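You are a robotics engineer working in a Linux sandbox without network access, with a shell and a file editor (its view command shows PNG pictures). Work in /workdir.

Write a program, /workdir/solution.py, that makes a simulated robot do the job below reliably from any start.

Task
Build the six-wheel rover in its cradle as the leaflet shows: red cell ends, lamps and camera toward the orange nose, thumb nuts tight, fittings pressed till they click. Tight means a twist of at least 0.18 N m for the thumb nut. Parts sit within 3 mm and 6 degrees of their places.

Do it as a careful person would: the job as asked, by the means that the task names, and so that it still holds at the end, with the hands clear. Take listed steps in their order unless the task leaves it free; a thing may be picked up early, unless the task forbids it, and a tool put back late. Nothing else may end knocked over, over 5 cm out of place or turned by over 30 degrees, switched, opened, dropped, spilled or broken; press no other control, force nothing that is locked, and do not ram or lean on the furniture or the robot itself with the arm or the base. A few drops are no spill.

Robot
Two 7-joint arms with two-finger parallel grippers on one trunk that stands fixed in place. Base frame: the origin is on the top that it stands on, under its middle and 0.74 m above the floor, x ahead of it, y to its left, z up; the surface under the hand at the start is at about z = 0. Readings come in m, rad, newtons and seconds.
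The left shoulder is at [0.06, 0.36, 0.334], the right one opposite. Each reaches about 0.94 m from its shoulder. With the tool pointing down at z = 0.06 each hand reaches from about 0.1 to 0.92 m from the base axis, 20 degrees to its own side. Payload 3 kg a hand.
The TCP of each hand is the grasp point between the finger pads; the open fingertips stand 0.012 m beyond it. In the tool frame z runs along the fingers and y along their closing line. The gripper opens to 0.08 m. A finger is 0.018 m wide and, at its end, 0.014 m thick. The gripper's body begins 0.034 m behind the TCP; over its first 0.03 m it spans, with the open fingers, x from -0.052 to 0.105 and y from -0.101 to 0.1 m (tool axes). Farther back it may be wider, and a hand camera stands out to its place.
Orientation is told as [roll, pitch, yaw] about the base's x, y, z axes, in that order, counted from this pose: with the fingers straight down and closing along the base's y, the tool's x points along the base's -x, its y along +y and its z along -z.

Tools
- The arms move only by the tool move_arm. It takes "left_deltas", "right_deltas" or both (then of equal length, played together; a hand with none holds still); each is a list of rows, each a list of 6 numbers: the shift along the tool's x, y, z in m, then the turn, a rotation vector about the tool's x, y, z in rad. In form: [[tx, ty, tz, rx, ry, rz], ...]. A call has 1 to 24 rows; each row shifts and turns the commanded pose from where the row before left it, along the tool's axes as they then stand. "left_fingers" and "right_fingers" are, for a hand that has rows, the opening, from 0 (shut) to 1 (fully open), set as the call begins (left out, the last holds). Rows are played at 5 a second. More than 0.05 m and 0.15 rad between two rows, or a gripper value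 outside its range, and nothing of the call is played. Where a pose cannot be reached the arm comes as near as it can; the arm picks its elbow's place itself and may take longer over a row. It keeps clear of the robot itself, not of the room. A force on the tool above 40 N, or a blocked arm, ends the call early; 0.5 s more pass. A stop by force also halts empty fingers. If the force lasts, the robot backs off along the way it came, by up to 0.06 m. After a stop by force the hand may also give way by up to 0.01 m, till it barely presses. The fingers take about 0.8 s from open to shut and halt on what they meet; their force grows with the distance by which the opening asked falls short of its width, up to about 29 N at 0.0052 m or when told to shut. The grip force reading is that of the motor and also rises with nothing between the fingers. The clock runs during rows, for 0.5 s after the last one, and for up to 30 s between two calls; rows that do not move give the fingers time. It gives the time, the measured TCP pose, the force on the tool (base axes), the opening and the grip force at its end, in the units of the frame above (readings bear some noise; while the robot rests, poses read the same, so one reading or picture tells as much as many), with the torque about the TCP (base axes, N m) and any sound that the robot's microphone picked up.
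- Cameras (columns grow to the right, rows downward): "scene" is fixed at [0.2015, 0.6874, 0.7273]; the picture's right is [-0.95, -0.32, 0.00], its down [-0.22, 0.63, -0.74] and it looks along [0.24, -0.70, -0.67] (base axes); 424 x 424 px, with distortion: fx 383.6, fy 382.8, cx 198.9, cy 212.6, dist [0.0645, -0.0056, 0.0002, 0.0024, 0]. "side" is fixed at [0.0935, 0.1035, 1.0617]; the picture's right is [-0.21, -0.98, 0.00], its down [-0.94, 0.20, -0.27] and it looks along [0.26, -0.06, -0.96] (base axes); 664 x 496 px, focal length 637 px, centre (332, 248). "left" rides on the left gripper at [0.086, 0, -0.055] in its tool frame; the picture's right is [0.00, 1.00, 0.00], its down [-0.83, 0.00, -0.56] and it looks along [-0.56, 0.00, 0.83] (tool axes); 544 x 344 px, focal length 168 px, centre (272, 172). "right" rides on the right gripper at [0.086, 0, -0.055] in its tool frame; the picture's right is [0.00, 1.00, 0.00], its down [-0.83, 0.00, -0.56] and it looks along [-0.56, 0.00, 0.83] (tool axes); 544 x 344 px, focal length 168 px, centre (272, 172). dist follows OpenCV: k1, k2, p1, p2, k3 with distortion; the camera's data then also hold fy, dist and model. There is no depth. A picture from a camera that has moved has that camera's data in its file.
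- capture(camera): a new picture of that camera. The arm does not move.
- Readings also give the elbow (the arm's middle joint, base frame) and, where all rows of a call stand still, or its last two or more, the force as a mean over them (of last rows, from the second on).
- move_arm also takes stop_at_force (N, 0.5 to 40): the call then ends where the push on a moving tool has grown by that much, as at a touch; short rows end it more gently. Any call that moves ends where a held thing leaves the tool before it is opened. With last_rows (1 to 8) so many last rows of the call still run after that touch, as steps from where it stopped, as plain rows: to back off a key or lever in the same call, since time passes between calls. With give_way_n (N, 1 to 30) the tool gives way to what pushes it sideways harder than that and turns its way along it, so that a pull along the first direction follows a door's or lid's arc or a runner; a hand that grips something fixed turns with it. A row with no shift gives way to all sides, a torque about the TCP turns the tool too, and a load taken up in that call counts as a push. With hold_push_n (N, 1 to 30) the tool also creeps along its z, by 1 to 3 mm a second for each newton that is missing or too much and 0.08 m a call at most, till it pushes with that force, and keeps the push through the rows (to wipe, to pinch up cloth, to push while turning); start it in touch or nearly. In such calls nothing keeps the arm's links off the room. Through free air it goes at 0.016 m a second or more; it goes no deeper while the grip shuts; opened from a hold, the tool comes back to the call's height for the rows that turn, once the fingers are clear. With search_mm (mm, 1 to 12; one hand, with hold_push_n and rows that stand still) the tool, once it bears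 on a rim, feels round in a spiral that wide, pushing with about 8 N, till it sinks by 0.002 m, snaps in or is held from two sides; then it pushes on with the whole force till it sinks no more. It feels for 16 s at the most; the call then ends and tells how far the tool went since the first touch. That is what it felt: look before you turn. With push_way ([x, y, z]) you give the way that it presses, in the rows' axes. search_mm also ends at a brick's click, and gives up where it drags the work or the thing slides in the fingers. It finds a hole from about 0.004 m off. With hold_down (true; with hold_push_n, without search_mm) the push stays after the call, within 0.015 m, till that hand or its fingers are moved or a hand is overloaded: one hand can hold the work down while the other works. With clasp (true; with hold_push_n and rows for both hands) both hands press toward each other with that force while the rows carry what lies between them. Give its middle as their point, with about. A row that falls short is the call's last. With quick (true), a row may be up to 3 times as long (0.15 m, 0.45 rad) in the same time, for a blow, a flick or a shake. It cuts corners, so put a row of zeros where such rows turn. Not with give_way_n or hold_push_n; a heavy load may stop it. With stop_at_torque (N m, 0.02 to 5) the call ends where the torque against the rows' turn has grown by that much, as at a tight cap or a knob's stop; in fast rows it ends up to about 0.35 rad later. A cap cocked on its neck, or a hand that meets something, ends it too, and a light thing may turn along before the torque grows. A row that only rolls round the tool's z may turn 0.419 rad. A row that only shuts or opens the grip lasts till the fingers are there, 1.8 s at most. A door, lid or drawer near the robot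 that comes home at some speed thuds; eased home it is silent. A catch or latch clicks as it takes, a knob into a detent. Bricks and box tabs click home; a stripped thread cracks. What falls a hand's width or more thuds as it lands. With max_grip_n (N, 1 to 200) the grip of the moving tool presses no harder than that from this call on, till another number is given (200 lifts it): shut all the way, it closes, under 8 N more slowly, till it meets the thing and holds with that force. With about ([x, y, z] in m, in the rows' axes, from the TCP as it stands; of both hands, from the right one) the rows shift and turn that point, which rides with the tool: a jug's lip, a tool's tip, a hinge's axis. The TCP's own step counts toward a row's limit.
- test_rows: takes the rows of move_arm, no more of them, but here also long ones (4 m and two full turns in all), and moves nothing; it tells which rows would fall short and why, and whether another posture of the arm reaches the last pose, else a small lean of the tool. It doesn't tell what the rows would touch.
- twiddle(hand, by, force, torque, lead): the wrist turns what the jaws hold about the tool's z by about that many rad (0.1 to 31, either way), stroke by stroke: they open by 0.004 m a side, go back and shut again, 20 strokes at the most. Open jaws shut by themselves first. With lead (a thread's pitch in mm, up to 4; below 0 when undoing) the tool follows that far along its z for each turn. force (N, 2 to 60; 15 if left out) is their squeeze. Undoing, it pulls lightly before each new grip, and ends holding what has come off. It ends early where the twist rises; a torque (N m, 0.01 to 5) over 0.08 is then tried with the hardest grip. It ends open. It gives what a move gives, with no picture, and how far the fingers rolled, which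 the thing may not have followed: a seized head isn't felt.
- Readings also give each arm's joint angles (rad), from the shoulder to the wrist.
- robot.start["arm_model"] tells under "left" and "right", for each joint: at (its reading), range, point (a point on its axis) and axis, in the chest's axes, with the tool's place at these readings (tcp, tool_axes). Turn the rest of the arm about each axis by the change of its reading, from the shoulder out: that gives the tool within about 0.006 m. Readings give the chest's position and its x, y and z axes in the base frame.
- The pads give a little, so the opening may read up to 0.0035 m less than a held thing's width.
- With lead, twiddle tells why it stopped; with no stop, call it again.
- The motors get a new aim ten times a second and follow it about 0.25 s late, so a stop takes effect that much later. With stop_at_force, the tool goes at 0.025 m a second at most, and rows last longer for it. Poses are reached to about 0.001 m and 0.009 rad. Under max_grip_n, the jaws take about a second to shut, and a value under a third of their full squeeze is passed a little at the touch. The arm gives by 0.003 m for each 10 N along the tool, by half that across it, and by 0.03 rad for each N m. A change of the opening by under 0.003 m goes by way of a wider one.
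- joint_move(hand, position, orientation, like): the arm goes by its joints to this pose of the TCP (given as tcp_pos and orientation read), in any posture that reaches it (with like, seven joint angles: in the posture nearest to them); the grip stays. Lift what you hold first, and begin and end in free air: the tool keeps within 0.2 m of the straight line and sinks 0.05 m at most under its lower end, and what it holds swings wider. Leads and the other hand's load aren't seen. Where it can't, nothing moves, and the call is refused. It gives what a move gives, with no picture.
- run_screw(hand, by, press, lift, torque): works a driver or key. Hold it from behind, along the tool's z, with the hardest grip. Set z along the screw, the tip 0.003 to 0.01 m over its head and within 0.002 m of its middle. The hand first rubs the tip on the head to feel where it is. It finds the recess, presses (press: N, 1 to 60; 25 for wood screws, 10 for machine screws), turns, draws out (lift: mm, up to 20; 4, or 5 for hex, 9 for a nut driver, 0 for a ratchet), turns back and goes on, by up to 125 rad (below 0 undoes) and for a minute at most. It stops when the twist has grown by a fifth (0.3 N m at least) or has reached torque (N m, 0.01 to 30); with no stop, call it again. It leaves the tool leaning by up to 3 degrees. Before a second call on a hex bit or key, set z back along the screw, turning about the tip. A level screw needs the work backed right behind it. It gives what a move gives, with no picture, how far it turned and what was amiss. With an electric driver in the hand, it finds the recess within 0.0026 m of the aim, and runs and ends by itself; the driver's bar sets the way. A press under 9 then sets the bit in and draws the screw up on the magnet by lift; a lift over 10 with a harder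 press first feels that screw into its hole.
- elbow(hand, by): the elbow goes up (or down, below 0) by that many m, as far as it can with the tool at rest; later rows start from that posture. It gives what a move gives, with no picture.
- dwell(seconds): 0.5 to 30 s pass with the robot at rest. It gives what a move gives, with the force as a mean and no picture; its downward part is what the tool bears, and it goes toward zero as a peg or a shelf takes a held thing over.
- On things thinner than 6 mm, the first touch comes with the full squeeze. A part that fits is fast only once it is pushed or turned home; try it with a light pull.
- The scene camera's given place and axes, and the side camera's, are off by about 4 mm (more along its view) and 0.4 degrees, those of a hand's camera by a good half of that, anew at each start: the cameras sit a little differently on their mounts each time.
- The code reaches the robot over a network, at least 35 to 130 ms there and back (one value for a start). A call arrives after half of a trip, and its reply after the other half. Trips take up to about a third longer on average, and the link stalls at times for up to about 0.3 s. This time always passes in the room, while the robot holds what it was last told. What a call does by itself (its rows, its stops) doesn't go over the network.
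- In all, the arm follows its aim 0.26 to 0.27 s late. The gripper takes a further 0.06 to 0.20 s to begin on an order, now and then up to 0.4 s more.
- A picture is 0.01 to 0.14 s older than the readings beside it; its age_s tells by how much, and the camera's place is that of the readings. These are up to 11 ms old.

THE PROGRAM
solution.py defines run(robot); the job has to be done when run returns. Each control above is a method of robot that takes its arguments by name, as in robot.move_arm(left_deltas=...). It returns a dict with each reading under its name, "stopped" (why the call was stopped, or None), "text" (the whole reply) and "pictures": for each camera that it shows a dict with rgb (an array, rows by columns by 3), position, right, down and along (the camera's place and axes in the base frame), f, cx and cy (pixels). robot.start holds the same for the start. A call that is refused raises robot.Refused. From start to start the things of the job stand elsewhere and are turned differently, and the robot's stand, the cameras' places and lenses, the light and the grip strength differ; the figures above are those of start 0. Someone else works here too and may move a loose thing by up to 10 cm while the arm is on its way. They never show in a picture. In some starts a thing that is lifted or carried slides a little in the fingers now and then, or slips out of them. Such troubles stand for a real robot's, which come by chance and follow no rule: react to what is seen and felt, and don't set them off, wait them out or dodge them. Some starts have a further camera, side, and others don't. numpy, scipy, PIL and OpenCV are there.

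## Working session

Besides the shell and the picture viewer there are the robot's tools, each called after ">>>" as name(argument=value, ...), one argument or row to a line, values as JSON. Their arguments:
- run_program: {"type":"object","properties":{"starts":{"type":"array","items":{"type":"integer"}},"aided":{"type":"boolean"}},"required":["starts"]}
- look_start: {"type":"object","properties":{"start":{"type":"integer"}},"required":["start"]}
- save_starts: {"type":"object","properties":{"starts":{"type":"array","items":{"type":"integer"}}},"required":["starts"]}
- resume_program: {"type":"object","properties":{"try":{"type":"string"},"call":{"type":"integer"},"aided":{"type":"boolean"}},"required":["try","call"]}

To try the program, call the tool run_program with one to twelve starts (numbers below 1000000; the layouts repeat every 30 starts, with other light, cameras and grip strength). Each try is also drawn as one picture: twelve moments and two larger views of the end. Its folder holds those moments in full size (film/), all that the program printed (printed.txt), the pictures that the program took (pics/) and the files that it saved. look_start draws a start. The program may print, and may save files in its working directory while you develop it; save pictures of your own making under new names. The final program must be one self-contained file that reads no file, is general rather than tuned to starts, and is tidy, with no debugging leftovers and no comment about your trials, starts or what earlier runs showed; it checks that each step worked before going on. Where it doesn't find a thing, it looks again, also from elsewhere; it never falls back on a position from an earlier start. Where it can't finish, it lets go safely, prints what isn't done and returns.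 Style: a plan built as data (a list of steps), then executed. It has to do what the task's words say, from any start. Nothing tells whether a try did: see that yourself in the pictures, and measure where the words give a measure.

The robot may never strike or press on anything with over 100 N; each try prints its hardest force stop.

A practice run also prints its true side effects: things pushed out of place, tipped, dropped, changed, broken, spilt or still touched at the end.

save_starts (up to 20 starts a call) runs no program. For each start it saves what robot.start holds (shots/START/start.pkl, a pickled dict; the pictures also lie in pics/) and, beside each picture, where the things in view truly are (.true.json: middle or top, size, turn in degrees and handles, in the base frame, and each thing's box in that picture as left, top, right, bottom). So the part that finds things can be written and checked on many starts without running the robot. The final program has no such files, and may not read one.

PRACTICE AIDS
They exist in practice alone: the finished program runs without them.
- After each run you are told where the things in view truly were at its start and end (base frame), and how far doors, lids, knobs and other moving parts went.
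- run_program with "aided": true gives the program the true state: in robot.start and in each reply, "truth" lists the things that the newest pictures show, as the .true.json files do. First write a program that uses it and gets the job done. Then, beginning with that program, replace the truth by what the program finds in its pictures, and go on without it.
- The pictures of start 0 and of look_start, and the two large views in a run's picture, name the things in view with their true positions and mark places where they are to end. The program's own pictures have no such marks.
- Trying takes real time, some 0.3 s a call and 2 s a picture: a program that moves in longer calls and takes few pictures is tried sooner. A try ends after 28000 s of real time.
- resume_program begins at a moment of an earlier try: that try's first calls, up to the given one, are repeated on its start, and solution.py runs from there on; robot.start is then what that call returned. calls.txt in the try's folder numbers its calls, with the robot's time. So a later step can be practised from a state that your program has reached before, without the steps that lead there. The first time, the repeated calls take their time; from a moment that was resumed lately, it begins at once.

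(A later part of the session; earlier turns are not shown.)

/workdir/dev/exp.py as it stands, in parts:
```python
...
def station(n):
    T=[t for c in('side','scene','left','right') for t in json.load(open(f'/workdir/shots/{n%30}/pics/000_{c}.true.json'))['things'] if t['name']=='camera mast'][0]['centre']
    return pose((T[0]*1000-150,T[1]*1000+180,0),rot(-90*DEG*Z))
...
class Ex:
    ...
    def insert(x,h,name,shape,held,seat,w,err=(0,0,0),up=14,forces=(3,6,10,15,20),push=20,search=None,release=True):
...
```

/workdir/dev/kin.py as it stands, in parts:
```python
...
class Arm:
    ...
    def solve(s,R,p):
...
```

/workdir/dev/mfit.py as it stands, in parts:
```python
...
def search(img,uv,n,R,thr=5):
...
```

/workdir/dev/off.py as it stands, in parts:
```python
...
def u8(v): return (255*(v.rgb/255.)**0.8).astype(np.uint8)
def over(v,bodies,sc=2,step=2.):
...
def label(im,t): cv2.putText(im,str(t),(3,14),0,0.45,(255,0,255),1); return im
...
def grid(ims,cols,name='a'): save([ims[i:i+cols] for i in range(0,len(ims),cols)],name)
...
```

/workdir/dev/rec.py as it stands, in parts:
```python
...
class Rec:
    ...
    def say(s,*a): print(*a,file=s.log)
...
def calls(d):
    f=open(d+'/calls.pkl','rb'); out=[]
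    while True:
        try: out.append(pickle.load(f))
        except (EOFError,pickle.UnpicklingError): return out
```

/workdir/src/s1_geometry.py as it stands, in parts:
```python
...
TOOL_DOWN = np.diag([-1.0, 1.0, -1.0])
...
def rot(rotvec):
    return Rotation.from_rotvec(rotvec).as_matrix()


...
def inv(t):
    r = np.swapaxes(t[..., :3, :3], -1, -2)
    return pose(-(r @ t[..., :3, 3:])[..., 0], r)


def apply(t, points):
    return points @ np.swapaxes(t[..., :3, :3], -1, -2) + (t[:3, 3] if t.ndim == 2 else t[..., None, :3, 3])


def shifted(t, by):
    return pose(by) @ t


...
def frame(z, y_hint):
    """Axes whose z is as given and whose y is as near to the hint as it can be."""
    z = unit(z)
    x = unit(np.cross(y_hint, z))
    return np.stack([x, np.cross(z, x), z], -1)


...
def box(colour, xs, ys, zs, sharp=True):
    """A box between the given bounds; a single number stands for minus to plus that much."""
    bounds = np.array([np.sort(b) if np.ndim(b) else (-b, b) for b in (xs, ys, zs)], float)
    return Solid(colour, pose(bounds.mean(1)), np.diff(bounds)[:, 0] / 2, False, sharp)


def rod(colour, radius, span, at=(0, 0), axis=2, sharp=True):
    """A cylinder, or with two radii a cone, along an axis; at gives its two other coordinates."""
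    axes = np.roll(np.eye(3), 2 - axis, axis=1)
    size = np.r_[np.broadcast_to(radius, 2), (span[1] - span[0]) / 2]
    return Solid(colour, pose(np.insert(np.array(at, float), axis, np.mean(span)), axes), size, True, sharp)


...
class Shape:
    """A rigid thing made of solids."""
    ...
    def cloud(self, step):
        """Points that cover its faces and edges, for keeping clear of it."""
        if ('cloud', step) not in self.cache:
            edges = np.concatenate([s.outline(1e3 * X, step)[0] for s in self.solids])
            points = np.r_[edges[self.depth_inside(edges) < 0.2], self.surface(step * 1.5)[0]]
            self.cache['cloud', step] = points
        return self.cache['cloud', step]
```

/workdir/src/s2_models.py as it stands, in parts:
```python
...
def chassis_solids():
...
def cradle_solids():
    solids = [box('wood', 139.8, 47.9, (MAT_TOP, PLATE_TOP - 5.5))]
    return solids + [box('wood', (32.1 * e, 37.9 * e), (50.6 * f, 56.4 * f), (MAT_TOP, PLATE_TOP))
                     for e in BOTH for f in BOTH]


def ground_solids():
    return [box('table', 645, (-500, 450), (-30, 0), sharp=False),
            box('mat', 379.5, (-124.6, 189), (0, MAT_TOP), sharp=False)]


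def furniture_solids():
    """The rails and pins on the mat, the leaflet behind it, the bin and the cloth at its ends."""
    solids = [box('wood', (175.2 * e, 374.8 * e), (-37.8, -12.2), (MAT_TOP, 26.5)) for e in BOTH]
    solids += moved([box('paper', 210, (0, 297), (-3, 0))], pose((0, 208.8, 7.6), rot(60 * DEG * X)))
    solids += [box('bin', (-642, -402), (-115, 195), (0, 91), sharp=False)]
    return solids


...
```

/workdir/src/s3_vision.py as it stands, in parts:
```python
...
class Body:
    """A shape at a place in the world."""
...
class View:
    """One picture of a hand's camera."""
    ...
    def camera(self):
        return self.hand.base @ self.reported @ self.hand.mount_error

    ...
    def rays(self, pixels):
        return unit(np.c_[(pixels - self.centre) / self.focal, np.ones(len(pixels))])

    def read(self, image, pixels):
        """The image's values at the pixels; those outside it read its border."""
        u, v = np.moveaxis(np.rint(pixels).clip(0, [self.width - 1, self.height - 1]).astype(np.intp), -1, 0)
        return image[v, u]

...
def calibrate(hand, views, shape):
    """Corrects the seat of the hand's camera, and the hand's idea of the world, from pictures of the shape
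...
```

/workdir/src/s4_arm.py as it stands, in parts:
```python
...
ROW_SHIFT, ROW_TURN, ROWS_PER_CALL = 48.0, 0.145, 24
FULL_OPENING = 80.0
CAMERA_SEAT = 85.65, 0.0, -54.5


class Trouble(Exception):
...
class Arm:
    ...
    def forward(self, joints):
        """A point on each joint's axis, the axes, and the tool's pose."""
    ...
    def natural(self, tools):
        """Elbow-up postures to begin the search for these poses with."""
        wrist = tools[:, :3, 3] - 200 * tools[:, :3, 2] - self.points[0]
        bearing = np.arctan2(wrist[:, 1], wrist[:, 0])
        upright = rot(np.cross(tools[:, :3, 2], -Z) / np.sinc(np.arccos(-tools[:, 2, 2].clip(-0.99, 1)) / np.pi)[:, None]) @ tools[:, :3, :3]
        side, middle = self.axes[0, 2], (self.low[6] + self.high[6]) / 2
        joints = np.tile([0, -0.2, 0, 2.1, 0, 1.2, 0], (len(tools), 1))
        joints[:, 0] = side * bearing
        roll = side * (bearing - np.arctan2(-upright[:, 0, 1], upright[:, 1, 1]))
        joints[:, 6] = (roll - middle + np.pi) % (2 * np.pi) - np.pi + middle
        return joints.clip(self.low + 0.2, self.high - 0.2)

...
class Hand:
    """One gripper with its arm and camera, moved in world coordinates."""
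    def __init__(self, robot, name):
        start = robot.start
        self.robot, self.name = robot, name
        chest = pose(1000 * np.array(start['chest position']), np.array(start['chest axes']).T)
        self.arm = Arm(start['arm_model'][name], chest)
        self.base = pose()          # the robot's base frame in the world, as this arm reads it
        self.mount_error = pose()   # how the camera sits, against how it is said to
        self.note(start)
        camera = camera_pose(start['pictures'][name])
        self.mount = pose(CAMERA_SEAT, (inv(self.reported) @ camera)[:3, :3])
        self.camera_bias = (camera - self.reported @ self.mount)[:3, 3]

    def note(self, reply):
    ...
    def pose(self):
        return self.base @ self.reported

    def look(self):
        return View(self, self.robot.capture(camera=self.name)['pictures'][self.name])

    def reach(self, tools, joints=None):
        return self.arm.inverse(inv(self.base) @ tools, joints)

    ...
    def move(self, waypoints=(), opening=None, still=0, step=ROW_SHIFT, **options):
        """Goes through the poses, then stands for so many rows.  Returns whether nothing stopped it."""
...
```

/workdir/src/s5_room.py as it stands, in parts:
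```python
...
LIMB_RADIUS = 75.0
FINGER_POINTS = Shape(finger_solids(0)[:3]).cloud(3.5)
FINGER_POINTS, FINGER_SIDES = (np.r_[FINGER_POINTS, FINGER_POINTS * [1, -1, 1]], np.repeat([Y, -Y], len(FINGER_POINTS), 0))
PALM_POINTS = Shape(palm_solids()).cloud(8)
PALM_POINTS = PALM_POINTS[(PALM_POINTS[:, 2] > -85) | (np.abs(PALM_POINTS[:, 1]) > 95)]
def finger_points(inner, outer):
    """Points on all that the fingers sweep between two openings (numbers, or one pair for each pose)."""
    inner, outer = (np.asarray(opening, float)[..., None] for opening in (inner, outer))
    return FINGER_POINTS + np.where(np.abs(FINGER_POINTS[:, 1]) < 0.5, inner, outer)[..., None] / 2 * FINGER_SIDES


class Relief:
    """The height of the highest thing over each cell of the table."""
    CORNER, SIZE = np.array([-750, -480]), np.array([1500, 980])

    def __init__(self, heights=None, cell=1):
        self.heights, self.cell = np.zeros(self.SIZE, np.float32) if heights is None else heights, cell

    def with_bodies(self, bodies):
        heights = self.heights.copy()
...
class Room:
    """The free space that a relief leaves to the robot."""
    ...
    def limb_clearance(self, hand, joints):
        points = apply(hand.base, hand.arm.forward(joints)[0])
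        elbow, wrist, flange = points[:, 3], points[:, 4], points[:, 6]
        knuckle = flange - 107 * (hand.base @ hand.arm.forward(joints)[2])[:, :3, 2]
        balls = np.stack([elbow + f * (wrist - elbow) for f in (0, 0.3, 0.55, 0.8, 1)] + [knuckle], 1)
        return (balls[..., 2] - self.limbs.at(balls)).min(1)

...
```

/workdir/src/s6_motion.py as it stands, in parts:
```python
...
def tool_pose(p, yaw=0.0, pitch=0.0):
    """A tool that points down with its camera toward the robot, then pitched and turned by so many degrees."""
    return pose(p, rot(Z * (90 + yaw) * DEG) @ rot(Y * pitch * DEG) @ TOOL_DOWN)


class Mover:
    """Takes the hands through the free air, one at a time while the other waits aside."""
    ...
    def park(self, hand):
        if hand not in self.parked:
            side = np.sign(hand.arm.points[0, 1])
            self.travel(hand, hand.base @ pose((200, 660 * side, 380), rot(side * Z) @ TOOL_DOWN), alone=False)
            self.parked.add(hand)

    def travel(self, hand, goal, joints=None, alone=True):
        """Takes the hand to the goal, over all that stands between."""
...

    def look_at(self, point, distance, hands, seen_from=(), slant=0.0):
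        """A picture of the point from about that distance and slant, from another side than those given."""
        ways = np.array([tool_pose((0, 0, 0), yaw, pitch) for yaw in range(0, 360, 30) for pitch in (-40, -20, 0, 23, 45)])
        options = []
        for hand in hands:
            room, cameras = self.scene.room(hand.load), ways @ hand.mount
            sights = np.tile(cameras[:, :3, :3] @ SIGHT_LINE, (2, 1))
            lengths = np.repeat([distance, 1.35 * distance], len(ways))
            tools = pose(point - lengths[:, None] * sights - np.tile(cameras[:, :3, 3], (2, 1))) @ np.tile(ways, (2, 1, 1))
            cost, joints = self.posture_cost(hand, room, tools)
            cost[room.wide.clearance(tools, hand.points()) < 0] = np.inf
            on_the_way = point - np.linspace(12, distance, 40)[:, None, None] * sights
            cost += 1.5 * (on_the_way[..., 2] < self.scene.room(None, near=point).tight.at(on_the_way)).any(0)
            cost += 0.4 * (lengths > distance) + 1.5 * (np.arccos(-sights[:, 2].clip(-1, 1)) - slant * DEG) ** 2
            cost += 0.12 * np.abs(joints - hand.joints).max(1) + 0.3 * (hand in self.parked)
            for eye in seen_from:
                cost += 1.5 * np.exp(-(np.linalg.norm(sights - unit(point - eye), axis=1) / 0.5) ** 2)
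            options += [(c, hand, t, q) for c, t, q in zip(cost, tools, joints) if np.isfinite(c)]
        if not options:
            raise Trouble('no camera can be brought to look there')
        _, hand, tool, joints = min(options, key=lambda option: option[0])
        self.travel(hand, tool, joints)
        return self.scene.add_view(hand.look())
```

```bash
cd /workdir; df -h . | tail -1; python3 - <<'E'
s=open('/workdir/src/s5_room.py').read()
a=s.index('FINGER_POINTS = Shape'); b=s.index('class Relief')
blk=s[a:b]; s=s[:a]+'\n\n'+s[b:]
s=s.replace('''        points = apply(hand.base, hand.arm.forward(joints)[0])
        elbow, wrist, flange = points[:, 3], points[:, 4], points[:, 6]
        knuckle = flange - 107 * (hand.base @ hand.arm.forward(joints)[2])[:, :3, 2]
        balls = np.stack([elbow + f * (wrist - elbow) for f in (0, 0.3, 0.55, 0.8, 1)] + [knuckle], 1)
''','''        points, _, tools = hand.arm.forward(joints)
        forearm = [points[:, 3] + f * (points[:, 4] - points[:, 3]) for f in (0, 0.3, 0.55, 0.8, 1)]
        balls = apply(hand.base, np.stack(forearm + [tools[:, :3, 3] - WRIST_BEHIND * tools[:, :3, 2]], 1))
''')
open('/workdir/src/s5_room.py','w').write(s)
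t=open('/workdir/src/s4_arm.py').read()
t=t.replace('''FULL_OPENING = 80.0
CAMERA_SEAT = 85.65, 0.0, -54.5

''','''FULL_OPENING, WRIST_BEHIND = 80.0, 207.0
CAMERA_SEAT = 85.65, 0.0, -54.5
'''+blk.rstrip()+'\n\n')
t=t.replace("- 200 * tools[:, :3, 2]","- WRIST_BEHIND * tools[:, :3, 2]")
t=t.replace('''        self.note(start)
''','''        self.load = self.held = None    # the part in the fingers, and its pose in the tool frame
        self.note(start)
''')
t=t.replace('''    def look(self):
''','''    def points(self):
        """Points on the hand and on what it holds, in the tool frame."""
        load = [apply(self.held, self.load.shape.cloud(5))] if self.load else []
        return np.concatenate([finger_points(self.opening, self.opening), PALM_POINTS] + load)

    def look(self):
''')
open('/workdir/src/s4_arm.py','w').write(t)
m=open('/workdir/src/s6_motion.py').read()
m=m.replace("- 207 *","- WRIST_BEHIND *").replace("seen_from=(), slant=0.0):","subject=None, seen_from=(), slant=0.0):").replace("self.scene.room(None, near=point)","self.scene.room(subject)").replace("return self.scene.add_view(hand.look())","return hand.look()")
open('/workdir/src/s6_motion.py','w').write(m)
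g=open('/workdir/src/s2_models.py').read()
g=g.replace('''    solids += [box('bin', (-642, -402), (-115, 195), (0, 91), sharp=False)]
    return solids
''','''    solids += [box('bin', (-642, -402), (-115, 195), (0, 91), sharp=False),
               box('cloth', (450, 630), (-35, 210), (0, 20), sharp=False)]
    return solids


def robot_solids(shoulders):
    """The feet of the arms and the pole between them, in the robot's base frame."""
    solids = [rod('robot', 50, (0, 700), sharp=False)]
    for x, y, z in shoulders:
        solids += [box('robot', (x - 154, x + 30), (y - 95, y + 95), (0, 60), sharp=False),
                   rod('robot', 74, (0, 140), (x, y), sharp=False), rod('robot', 62, (140, z + 60), (x, y), sharp=False)]
    return solids
''')
open('/workdir/src/s2_models.py','w').write(g)
E
cat > dev/survey.py <<'E'
import sys,re,os,json,pickle; sys.path[:0]=['/workdir/src','/workdir/dev']
from s6_motion import *
from rec import *
from exp import station
class Scene:
    def __init__(s,hands):
        s.fixed=Relief().with_bodies([Body(Shape(ground_solids()+furniture_solids()+[box('x',470,300,(0,100))]),pose())])
        s.r=Room(s.fixed,[Body(Shape(robot_solids([h.arm.points[0] for h in hands])),hands[0].base)])
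    def room(s,w): return s.r
def run(robot):
    n=int(re.search(r'start(\d+)',os.getcwd()).group(1)); rb=Rec(robot)
    hands=[Hand(rb,h) for h in('left','right')]
    for h in hands:
        if h.pose[2,3]<370: h.move([shifted(h.pose,Z*(380-h.pose[2,3]))])
    for h in hands: h.base=inv(station(n))
    mv=Mover(rb,hands,Scene(hands)); sh=Shape(chassis_solids()+cradle_solids())
    for h,e in zip(hands,(-1,1)):
        mv.travel(h,h.base@pose((400,-50*e,300),rot(Y*0.5)@TOOL_DOWN)); vs=[h.look()]
        for T in (tool_pose((30*e,30,140),0,43),tool_pose((20,0,135),-83,6),tool_pose((-40*e,20,135),0,-6),tool_pose((-20,0,135),83,6)):
            rb.say('reach',h.reach(T[None])[1]); mv.travel(h,T); vs.append(h.look())
        rb.say('cal',calibrate(h,vs,sh))
        for x,y in ((110,-170),(350,-130),(350,60),(320,225),(130,130)):
            v=mv.look_at(np.array([x*e,y,10.]),250,[h]); rb.say('view',v.camera[:3,3].round(0))
    mv.park(h)
E
cat > solution.py <<'E'
import sys; sys.path.insert(0,'/workdir/dev')
from survey import run
E
sed -n 1,30p src/s4_arm.py
```

```text
/dev/vda        252G  2.0G   80G   3% /
from s3_vision import *  # SECTION

# ======================================================================================
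# The arms.
# ======================================================================================

ROW_SHIFT, ROW_TURN, ROWS_PER_CALL = 48.0, 0.145, 24
FULL_OPENING, WRIST_BEHIND = 80.0, 207.0
CAMERA_SEAT = 85.65, 0.0, -54.5
FINGER_POINTS = Shape(finger_solids(0)[:3]).cloud(3.5)
FINGER_POINTS, FINGER_SIDES = (np.r_[FINGER_POINTS, FINGER_POINTS * [1, -1, 1]], np.repeat([Y, -Y], len(FINGER_POINTS), 0))
PALM_POINTS = Shape(palm_solids()).cloud(8)
PALM_POINTS = PALM_POINTS[(PALM_POINTS[:, 2] > -85) | (np.abs(PALM_POINTS[:, 1]) > 95)]


def finger_points(inner, outer):
    """Points on all that the fingers sweep between two openings (numbers, or one pair for each pose)."""
    inner, outer = (np.asarray(opening, float)[..., None] for opening in (inner, outer))
    return FINGER_POINTS + np.where(np.abs(FINGER_POINTS[:, 1]) < 0.5, inner, outer)[..., None] / 2 * FINGER_SIDES


class Trouble(Exception):
    """A step did not go as it should."""


class Arm:
    """Kinematics of one arm in the robot's base frame, for many postures at once."""

    def __init__(self, model, chest):
        self.at = np.array(model['at'])
```

>>> run_program(
  starts=[0,29],
  aided=true,
)

```text
start 0: the program ran to its end; ended at 55 s after 46 calls; force stops 0; side effects: none; picture: runs/020_start0/film.png
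truly, at the start (base frame, m): rover deck middle [0.487, 0.009, 0.036], turned -90.0 degrees; sample canister middle [0.509, -0.293, 0.027], turned 164.0 degrees; green cell middle [0.388, 0.318, 0.019], turned 149.0 degrees; green cell middle [0.17, 0.27, 0.009], turned 127.0 degrees; yellow wheel unit middle [0.566, 0.287, 0.026], turned 148.0 degrees; yellow wheel unit middle [0.313, 0.275, 0.039], turned -90.0 degrees; yellow wheel unit middle [0.226, 0.115, 0.029], turned -84.0 degrees; blue wheel unit middle [0.192, -0.062, 0.026], turned -9.0 degrees; blue wheel unit middle [0.399, -0.195, 0.039], turned -178.0 degrees; blue wheel unit middle [0.218, -0.118, 0.029], turned 89.0 degrees; headlamp bar middle [0.244, -0.345, 0.019], turned 39.0 degrees; rear bumper middle [0.276, 0.18, 0.018], turned -60.0 degrees; thumb nut middle [0.471, 0.34, 0.017], turned -23.0 degrees; thumb nut middle [0.375, 0.229, 0.017], turned -10.0 degrees; camera mast middle [0.5, -0.18, 0.055], turned -90.0 degrees; rover camera middle [0.378, -0.336, 0.021], turned 92.0 degrees
truly, at the end (base frame, m): rover deck middle [0.487, 0.009, 0.036], turned -90.0 degrees; sample canister middle [0.509, -0.293, 0.027], turned 164.0 degrees; green cell middle [0.388, 0.318, 0.019], turned 149.0 degrees; green cell middle [0.17, 0.27, 0.009], turned 127.0 degrees; yellow wheel unit middle [0.566, 0.287, 0.026], turned 148.0 degrees; yellow wheel unit middle [0.313, 0.275, 0.039], turned -90.0 degrees; yellow wheel unit middle [0.226, 0.115, 0.029], turned -84.0 degrees; blue wheel unit middle [0.192, -0.062, 0.026], turned -9.0 degrees; blue wheel unit middle [0.399, -0.195, 0.039], turned -178.0 degrees; blue wheel unit middle [0.218, -0.118, 0.029], turned 89.0 degrees; headlamp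 bar middle [0.244, -0.345, 0.019], turned 39.0 degrees; rear bumper middle [0.276, 0.18, 0.018], turned -60.0 degrees; thumb nut middle [0.471, 0.34, 0.017], turned -23.0 degrees; thumb nut middle [0.375, 0.229, 0.017], turned -10.0 degrees; camera mast middle [0.5, -0.18, 0.055], turned -90.0 degrees; rover camera middle [0.378, -0.336, 0.021], turned 92.0 degrees

start 29: the program crashed; ended at 34 s after 23 calls; force stops 0; side effects: none; picture: runs/020_start29/film.png
truly, at the start (base frame, m): rover deck middle [0.445, -0.1, 0.036], turned -90.0 degrees; sample canister middle [0.21, -0.23, 0.027], turned 6.0 degrees; green cell middle [0.416, 0.198, 0.019], turned 2.0 degrees; green cell middle [0.206, -0.077, 0.019], turned -17.0 degrees; yellow wheel unit middle [0.189, 0.226, 0.039], turned -110.0 degrees; yellow wheel unit middle [0.318, 0.112, 0.033], turned 56.0 degrees; yellow wheel unit middle [0.09, 0.065, 0.029], turned -172.0 degrees; blue wheel unit middle [0.21, -0.41, 0.039], turned -112.0 degrees; blue wheel unit middle [0.298, -0.448, 0.039], turned -119.0 degrees; blue wheel unit middle [0.199, -0.159, 0.039], turned -148.0 degrees; headlamp bar middle [0.161, -0.277, 0.016], turned -71.0 degrees; rear bumper middle [0.526, 0.218, 0.008], turned 142.0 degrees; thumb nut middle [0.434, 0.056, 0.017], turned -176.0 degrees; thumb nut middle [0.43, 0.272, 0.017], turned 19.0 degrees; camera mast middle [0.45, -0.28, 0.055], turned -90.0 degrees; rover camera middle [0.399, -0.281, 0.021], turned -91.0 degrees
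truly, at the end (base frame, m): rover deck middle [0.445, -0.1, 0.036], turned -90.0 degrees; sample canister middle [0.21, -0.23, 0.027], turned 6.0 degrees; green cell middle [0.416, 0.198, 0.019], turned 2.0 degrees; green cell middle [0.206, -0.077, 0.019], turned -17.0 degrees; yellow wheel unit middle [0.189, 0.226, 0.039], turned -110.0 degrees; yellow wheel unit middle [0.318, 0.112, 0.033], turned 56.0 degrees; yellow wheel unit middle [0.09, 0.065, 0.029], turned -172.0 degrees; blue wheel unit middle [0.21, -0.41, 0.039], turned -112.0 degrees; blue wheel unit middle [0.298, -0.448, 0.039], turned -119.0 degrees; blue wheel unit middle [0.199, -0.159, 0.039], turned -148.0 degrees; headlamp bar middle [0.161, -0.277, 0.016], turned -71.0 degrees; rear bumper middle [0.526, 0.218, 0.008], turned 142.0 degrees; thumb nut middle [0.434, 0.056, 0.017], turned -176.0 degrees; thumb nut middle [0.43, 0.272, 0.017], turned 19.0 degrees; camera mast middle [0.45, -0.28, 0.055], turned -90.0 degrees; rover camera middle [0.399, -0.281, 0.021], turned -91.0 degrees
Traceback (most recent call last):
  File "/workdir/dev/survey.py", line 23, in run
    v=mv.look_at(np.array([x*e,y,10.]),250,[h]); rb.say('view',v.camera[:3,3].round(0))
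  File "/workdir/src/s6_motion.py", line 128, in look_at
    self.travel(hand, tool, joints)
    ~~~~~~~~~~~^^^^^^^^^^^^^^^^^^^^
  File "/workdir/src/s6_motion.py", line 44, in travel
    self.swing(hand, via, goal)
    ~~~~~~~~~~^^^^^^^^^^^^^^^^^
  File "/workdir/src/s6_motion.py", line 68, in swing
    raise Trouble(f'the {hand.name} hand was stopped: {hand.stopped}')
s4_arm.Trouble: the left hand was stopped: stopped (left hand): the arm was blocked (hand on something outside); the commanded pose is now the measured one
```

```bash
cd /workdir; cut -c1-200 runs/020_start29/log.txt | tail -32; cut -c1-150 runs/020_start0/log.txt | grep -v pic | tail -32
```

```text
#1 t=1.0 move_arm left=2 -> [611.6, 12.2, 381.7] F [0.3, 0.2, -0.3] op 80.1 
#2 t=2.0 move_arm right=2 -> [542.4, -440.1, 381.2] F [0.1, 0.3, 0.5] op 79.8 
#3 t=4.3 joint_move  -> [199.3, -660.3, 380.6] F [-0.6, -0.4, 0.1] op 79.8 
#4 t=6.0 joint_move  -> [400.1, 49.9, 300.2] F [-0.1, 0.4, 0.2] op 80.1 
#5 pic 0 left
reach [ True]
#6 t=7.6 joint_move  -> [329.8, -70.5, 139.4] F [-0.1, 0.7, 0.6] op 80.1 
#7 pic 1 left
reach [ True]
#8 t=9.0 joint_move  -> [321.9, -82.0, 153.5] F [-0.9, -0.3, -0.2] op 80.1 
#9 t=10.3 joint_move  -> [299.4, -119.8, 134.5] F [-0.3, 0.8, 0.0] op 80.1 
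#10 pic 2 left
reach [ True]
#11 t=13.3 joint_move  -> [319.8, -139.8, 135.2] F [0.9, 1.2, -0.4] op 80.1 
#12 pic 3 left
reach [ True]
#13 t=17.3 joint_move  -> [309.5, -107.4, 147.3] F [0.2, 0.0, -1.0] op 80.1 
#14 t=21.3 joint_move  -> [300.5, -80.1, 134.8] F [-0.5, -0.1, 0.0] op 80.1 
#15 pic 4 left
cal 0.7649936068772482
#16 t=24.6 joint_move  -> [253.0, -55.8, 153.5] F [-0.5, -0.6, 0.9] op 80.1 
#17 t=28.4 joint_move  -> [158.4, -39.8, 175.9] F [-0.5, 0.2, 0.2] op 80.1 
#18 pic 5 left
view [-111. -172.  260.]
#19 t=29.8 joint_move  -> [228.1, 150.3, 142.4] F [0.3, 0.5, 1.1] op 80.1 
#20 pic 6 left
view [-270.  -84.  242.]
#21 t=31.3 joint_move  -> [389.0, 200.1, 176.6] F [0.1, 0.9, 0.0] op 80.1 
#22 pic 7 left
view [-352.   59.  261.]
#23 t=34.3 joint_move  -> [531.4, 187.0, 179.9] F [-0.2, -0.2, -0.5] op 80.1 the left wrist leant on something, up to 91 N | hardest press of base, trunk or arm so far: 90 N | stopped (left hand): the
view [-112. -170.  260.]
#16 t=20.1 joint_move  -> [278.3, 249.9, 141.9] F [0.5, -0.2, -0.2] op 79.9 
view [-270.  -83.  242.]
#18 t=21.9 joint_move  -> [439.9, 300.2, 176.2] F [0.9, 0.6, -0.9] op 79.9 
view [-351.   61.  261.]
#20 t=23.7 joint_move  -> [546.2, 269.4, 176.2] F [-0.6, 0.0, -0.3] op 79.9 
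view [-320.  226.  261.]
#22 t=25.3 joint_move  -> [429.7, 100.4, 176.1] F [0.0, 0.1, -0.8] op 79.9 
view [-129.  131.  261.]
#24 t=28.8 joint_move  -> [200.0, 659.6, 379.7] F [1.0, -1.0, -0.2] op 79.9 
#25 t=32.3 joint_move  -> [399.8, -49.8, 300.1] F [0.1, -0.2, -0.1] op 79.8 
reach [ True]
#27 t=33.8 joint_move  -> [379.8, -29.6, 140.2] F [-0.5, 0.0, -0.2] op 79.8 
reach [ True]
#29 t=35.5 joint_move  -> [373.6, -27.7, 160.0] F [0.6, 0.4, 0.5] op 79.8 
#30 t=37.8 joint_move  -> [350.0, -20.0, 134.8] F [-0.2, 0.7, 0.6] op 79.8 
reach [ True]
#32 t=39.9 joint_move  -> [370.0, 39.9, 135.1] F [0.4, -0.1, -0.4] op 79.8 
reach [ True]
#34 t=42.8 joint_move  -> [350.1, 20.4, 134.8] F [-0.5, -0.2, -0.7] op 79.8 
cal 0.7885529628569259
#36 t=44.8 joint_move  -> [208.9, -60.3, 176.8] F [0.8, 0.8, 0.7] op 79.8 
view [ 111. -174.  262.]
#38 t=46.4 joint_move  -> [279.1, -249.7, 142.3] F [-0.1, 0.5, 0.2] op 79.8 
view [269. -86. 244.]
#40 t=48.3 joint_move  -> [439.9, -299.3, 176.3] F [-1.2, -0.4, -0.2] op 79.8 
view [351.  56. 261.]
#42 t=50.1 joint_move  -> [546.7, -268.1, 176.1] F [-0.9, 0.1, 0.7] op 79.8 
view [322. 223. 262.]
#44 t=51.7 joint_move  -> [429.3, -99.7, 176.8] F [0.5, -0.4, -0.1] op 79.8 
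view [133. 129. 262.]
#46 t=55.1 joint_move  -> [199.5, -660.5, 379.6] F [-0.3, 0.0, 0.2] op 79.8 
```

View /workdir/runs/020_start29/film.png

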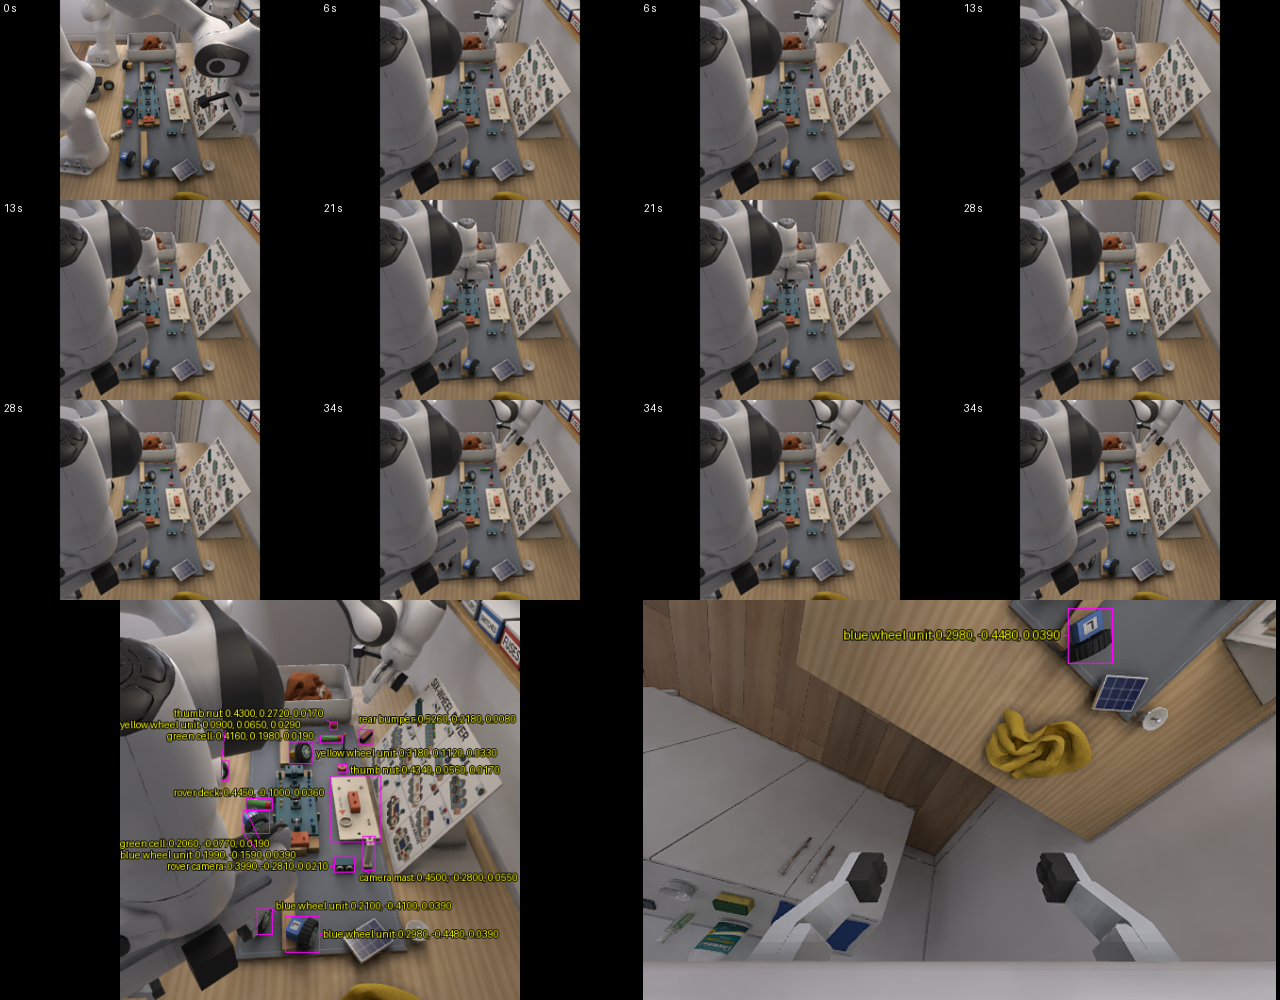

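```bash
cd /workdir/dev; cat > t22.py <<'E'
from off import *
ims=[]
for n in (29,0,11,20,5,14,27,17):
    s=pickle.load(open(f'/workdir/shots/{n}/start.pkl','rb'))
    ims.append(label(s['pictures']['scene']['rgb'].copy(),n))
grid(ims,4)
print([n for n in range(30) if 'side' in pickle.load(open(f'/workdir/shots/{n}/start.pkl','rb'))['pictures']])
E
python3 t22.py; ls ../runs/020_start29/film; tail -3 ../runs/020_start29/log.txt
```

```text
[0, 1, 2, 3, 4, 5, 6, 7, 8, 9, 10, 11, 12, 13, 14, 15, 16, 17, 18, 19, 20, 21, 22, 23, 24, 25, 26, 27, 28, 29]
00_0s.png
01_6s.png
02_6s.png
03_13s.png
04_13s.png
05_21s.png
06_21s.png
07_28s.png
08_28s.png
09_34s.png
10_34s.png
11_34s.png
#22 pic 7 left
view [-352.   59.  261.]
#23 t=34.3 joint_move  -> [531.4, 187.0, 179.9] F [-0.2, -0.2, -0.5] op 80.1 the left wrist leant on something, up to 91 N | hardest press of base, trunk or arm so far: 90 N | stopped (left hand): the arm was blocked (hand on something outside); the commanded pose is now the measured one
```

View /workdir/v/a.png

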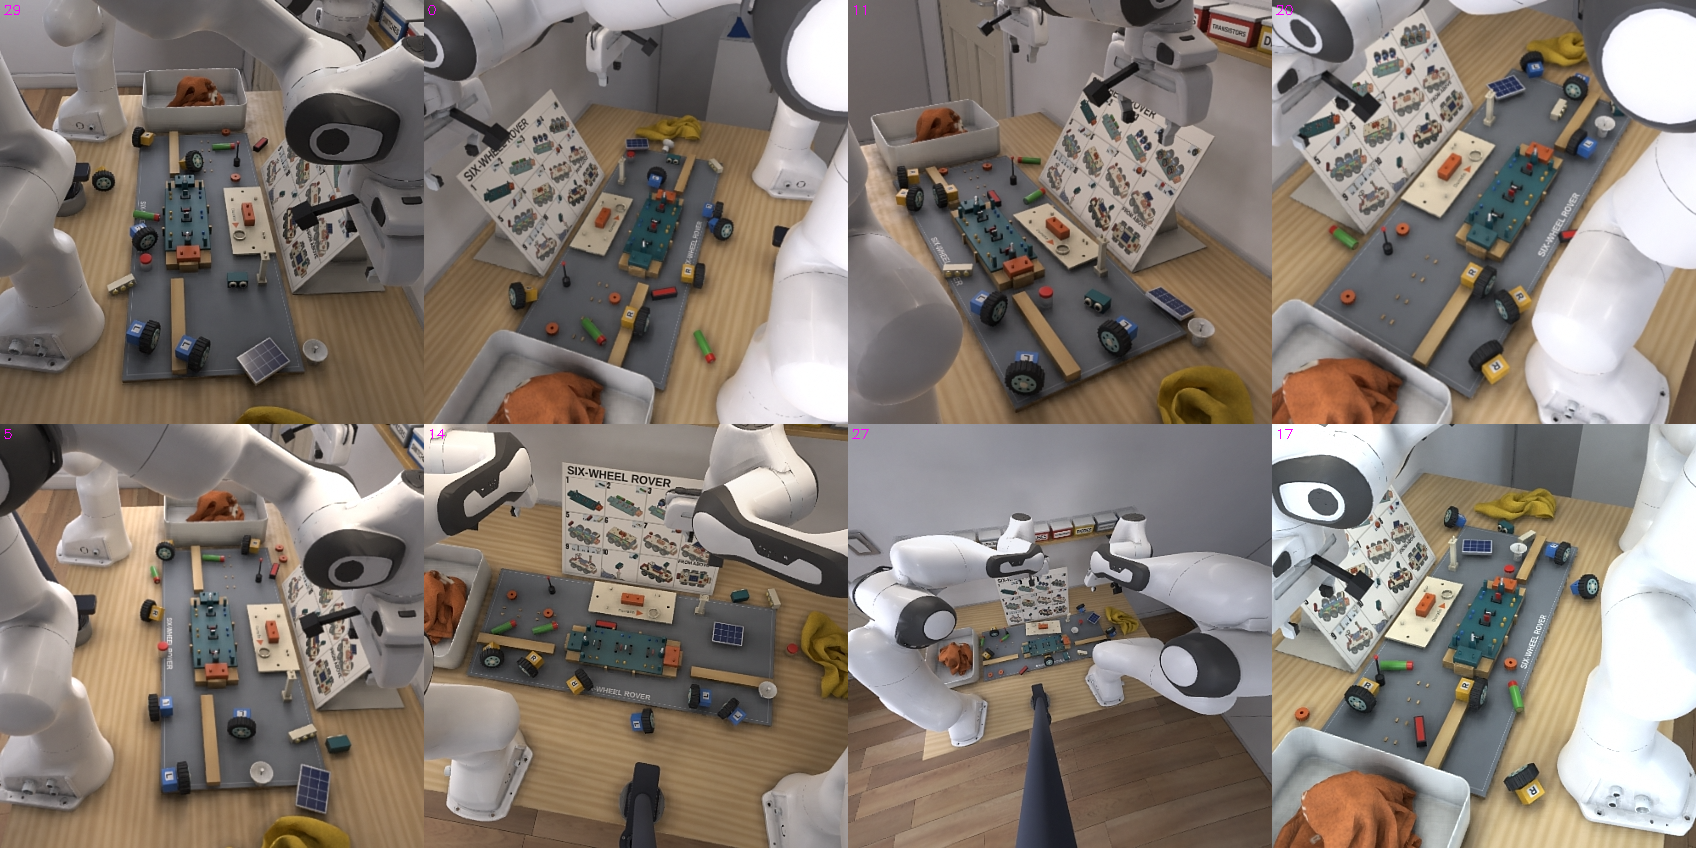

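```bash
cd /workdir; cat > dev/room.py <<'E'
from survey import *
def run(robot):
    n=int(re.search(r'start(\d+)',os.getcwd()).group(1)); rb=Rec(robot)
    hands=[Hand(rb,h) for h in('left','right')]
    for h in hands:
        if h.pose[2,3]<370: h.move([shifted(h.pose,Z*(380-h.pose[2,3]))])
    for h in hands: h.base=inv(station(n))
    mv=Mover(rb,hands,Scene(hands))
    for h,e in zip(hands,(-1,1)):
        for T in (tool_pose((100*e,170,330),0,-55),tool_pose((450*e,170,330),0,-55),tool_pose((300*e,150,560),0,-40),tool_pose((560*e,-30,400),-75*e,-35)):
            ok=h.reach(T[None])[1]; rb.say('reach',ok)
            if ok[0]: mv.travel(h,T); h.look()
    mv.park(h)
E
cat > solution.py <<'E'
import sys; sys.path.insert(0,'/workdir/dev')
from room import run
E
```

```text
(no output)
```

>>> run_program(
  starts=[29],
)

```text
start 29: the program ran to its end; ended at 31 s after 21 calls; force stops 0; side effects: none; picture: runs/021_start29/film.png
truly, at the start (base frame, m): rover deck middle [0.445, -0.1, 0.036], turned -90.0 degrees; sample canister middle [0.21, -0.23, 0.027], turned 6.0 degrees; green cell middle [0.416, 0.198, 0.019], turned 2.0 degrees; green cell middle [0.206, -0.077, 0.019], turned -17.0 degrees; yellow wheel unit middle [0.189, 0.226, 0.039], turned -110.0 degrees; yellow wheel unit middle [0.318, 0.112, 0.033], turned 56.0 degrees; yellow wheel unit middle [0.09, 0.065, 0.029], turned -172.0 degrees; blue wheel unit middle [0.21, -0.41, 0.039], turned -112.0 degrees; blue wheel unit middle [0.298, -0.448, 0.039], turned -119.0 degrees; blue wheel unit middle [0.199, -0.159, 0.039], turned -148.0 degrees; headlamp bar middle [0.161, -0.277, 0.016], turned -71.0 degrees; rear bumper middle [0.526, 0.218, 0.008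], turned 142.0 degrees; thumb nut middle [0.434, 0.056, 0.017], turned -176.0 degrees; thumb nut middle [0.43, 0.272, 0.017], turned 19.0 degrees; camera mast middle [0.45, -0.28, 0.055], turned -90.0 degrees; rover camera middle [0.399, -0.281, 0.021], turned -91.0 degrees
truly, at the end (base frame, m): rover deck middle [0.445, -0.1, 0.036], turned -90.0 degrees; sample canister middle [0.21, -0.23, 0.027], turned 6.0 degrees; green cell middle [0.416, 0.198, 0.019], turned 2.0 degrees; green cell middle [0.206, -0.077, 0.019], turned -17.0 degrees; yellow wheel unit middle [0.189, 0.226, 0.039], turned -110.0 degrees; yellow wheel unit middle [0.318, 0.112, 0.033], turned 56.0 degrees; yellow wheel unit middle [0.09, 0.065, 0.029], turned -172.0 degrees; blue wheel unit middle [0.21, -0.41, 0.039], turned -112.0 degrees; blue wheel unit middle [0.298, -0.448, 0.039], turned -119.0 degrees; blue wheel unit middle [0.199, -0.159, 0.039], turned -148.0 degrees; headlamp bar middle [0.161, -0.277, 0.016], turned -71.0 degrees; rear bumper middle [0.526, 0.218, 0.008], turned 142.0 degrees; thumb nut middle [0.434, 0.056, 0.017], turned -176.0 degrees; thumb nut middle [0.43, 0.272, 0.017], turned 19.0 degrees; camera mast middle [0.45, -0.28, 0.055], turned -90.0 degrees; rover camera middle [0.399, -0.281, 0.021], turned -91.0 degrees
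```

```bash
cd /workdir/dev; cat >> off.py <<'E'
def replay2(d):
    from rec import calls
    from s4_arm import Hand
    d=glob.glob(f'/workdir/runs/{d}')[0]; n=int(d.split('start')[-1]); C=calls(d)
    class Rb: start=C[0][2]
    hands={h:Hand(Rb,h) for h in('left','right')}; V=[]
    for h in hands.values(): h.base=inv(station(n))
    for k,(name,kw,r) in enumerate(C[1:]):
        if isinstance(r,str) or name=='test_rows': continue
        if name=='capture': v=View(hands[kw['camera']],r['pictures'][kw['camera']]); v.call=k+1; v.truth=r.get('truth'); V.append(v)
        else:
            for h in hands.values(): h.note(r)
    return n,hands,V
E
cat > t22.py <<'E'
from off import *
n,H,V=replay2('021_start29')
grid([label(u8(v),i) for i,v in enumerate(V)],3)
for v in V: print(v.camera[:3,3].round())
E
python3 t22.py
```

```text
[-100.   75.  290.]
[-450.   76.  291.]
[-300.   49.  546.]
[-462.  -58.  396.]
[100.  76. 291.]
[450.  75. 291.]
[300.  49. 547.]
[463. -57. 396.]
```

View /workdir/v/a.png

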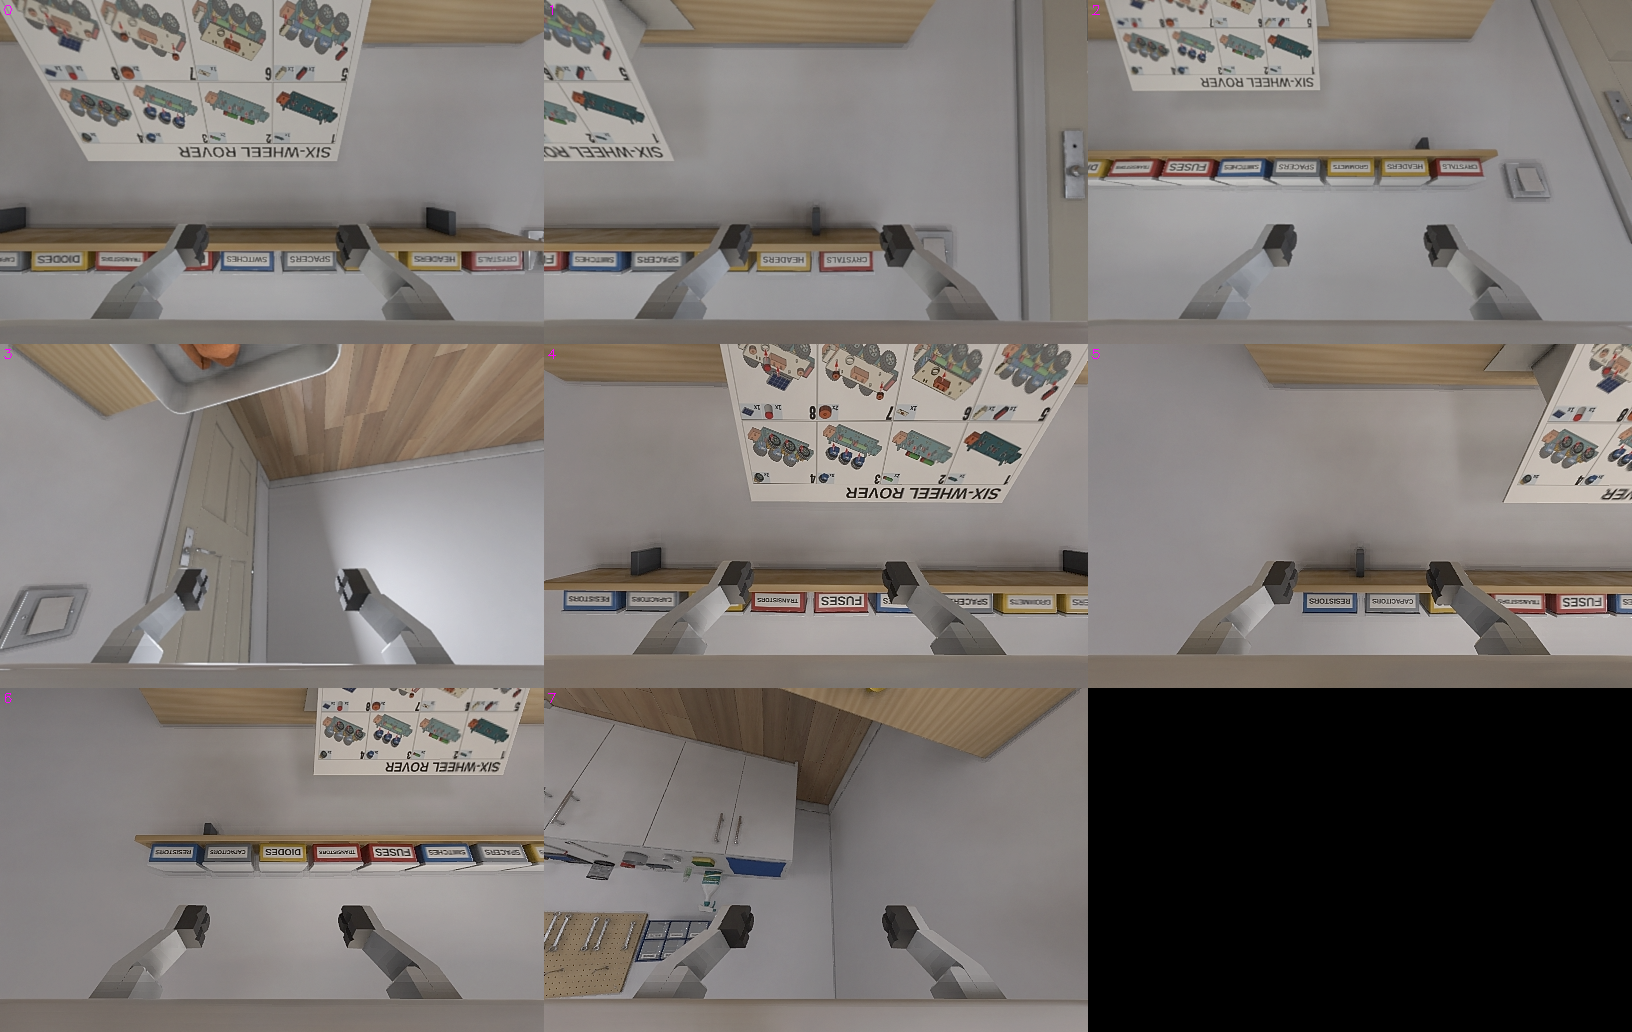

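```bash
cd /workdir/dev; cat > t22.py <<'E'
from off import *
n,H,V=replay2('021_start29')
def tri(obs):
    L=[(V[i].camera[:3,3],V[i].camera[:3,:3]@V[i].rays(np.array([p],float))[0]) for i,p in obs.items()]; A=sum(np.eye(3)-np.outer(d,d) for o,d in L); b=sum((np.eye(3)-np.outer(d,d))@o for o,d in L); return np.linalg.solve(A,b)
print('crystals front',tri({1:(301,261),2:(369,167),0:(494,261)}))
print('resistors',tri({4:(49,257),5:(242,259),6:(174,165)}))
print('switch',tri({1:(390,248),2:(441,180)}))
print('table corner',tri({1:(362,44),2:(386,39)}),tri({5:(182,42),6:(160,37)}))
print('bracket',tri({0:(441,220),1:(272,220)}))
B=[Body(Shape([box('wood',550,(365,450),(415,430)),box('wood',(-640,640),(440,441),(0,415))]),pose())]
grid([over(V[i],B,1,3) for i in (1,2,6)],3)
E
python3 t22.py
```

```text
crystals front [-500.9   376.51  446.39]
resistors [501.01 377.06 441.7 ]
switch [-713.81  449.53  456.42]
table corner [-651.5   435.32   11.72] [644.08 433.01   6.21]
bracket [-451.2   421.32  386.25]
```

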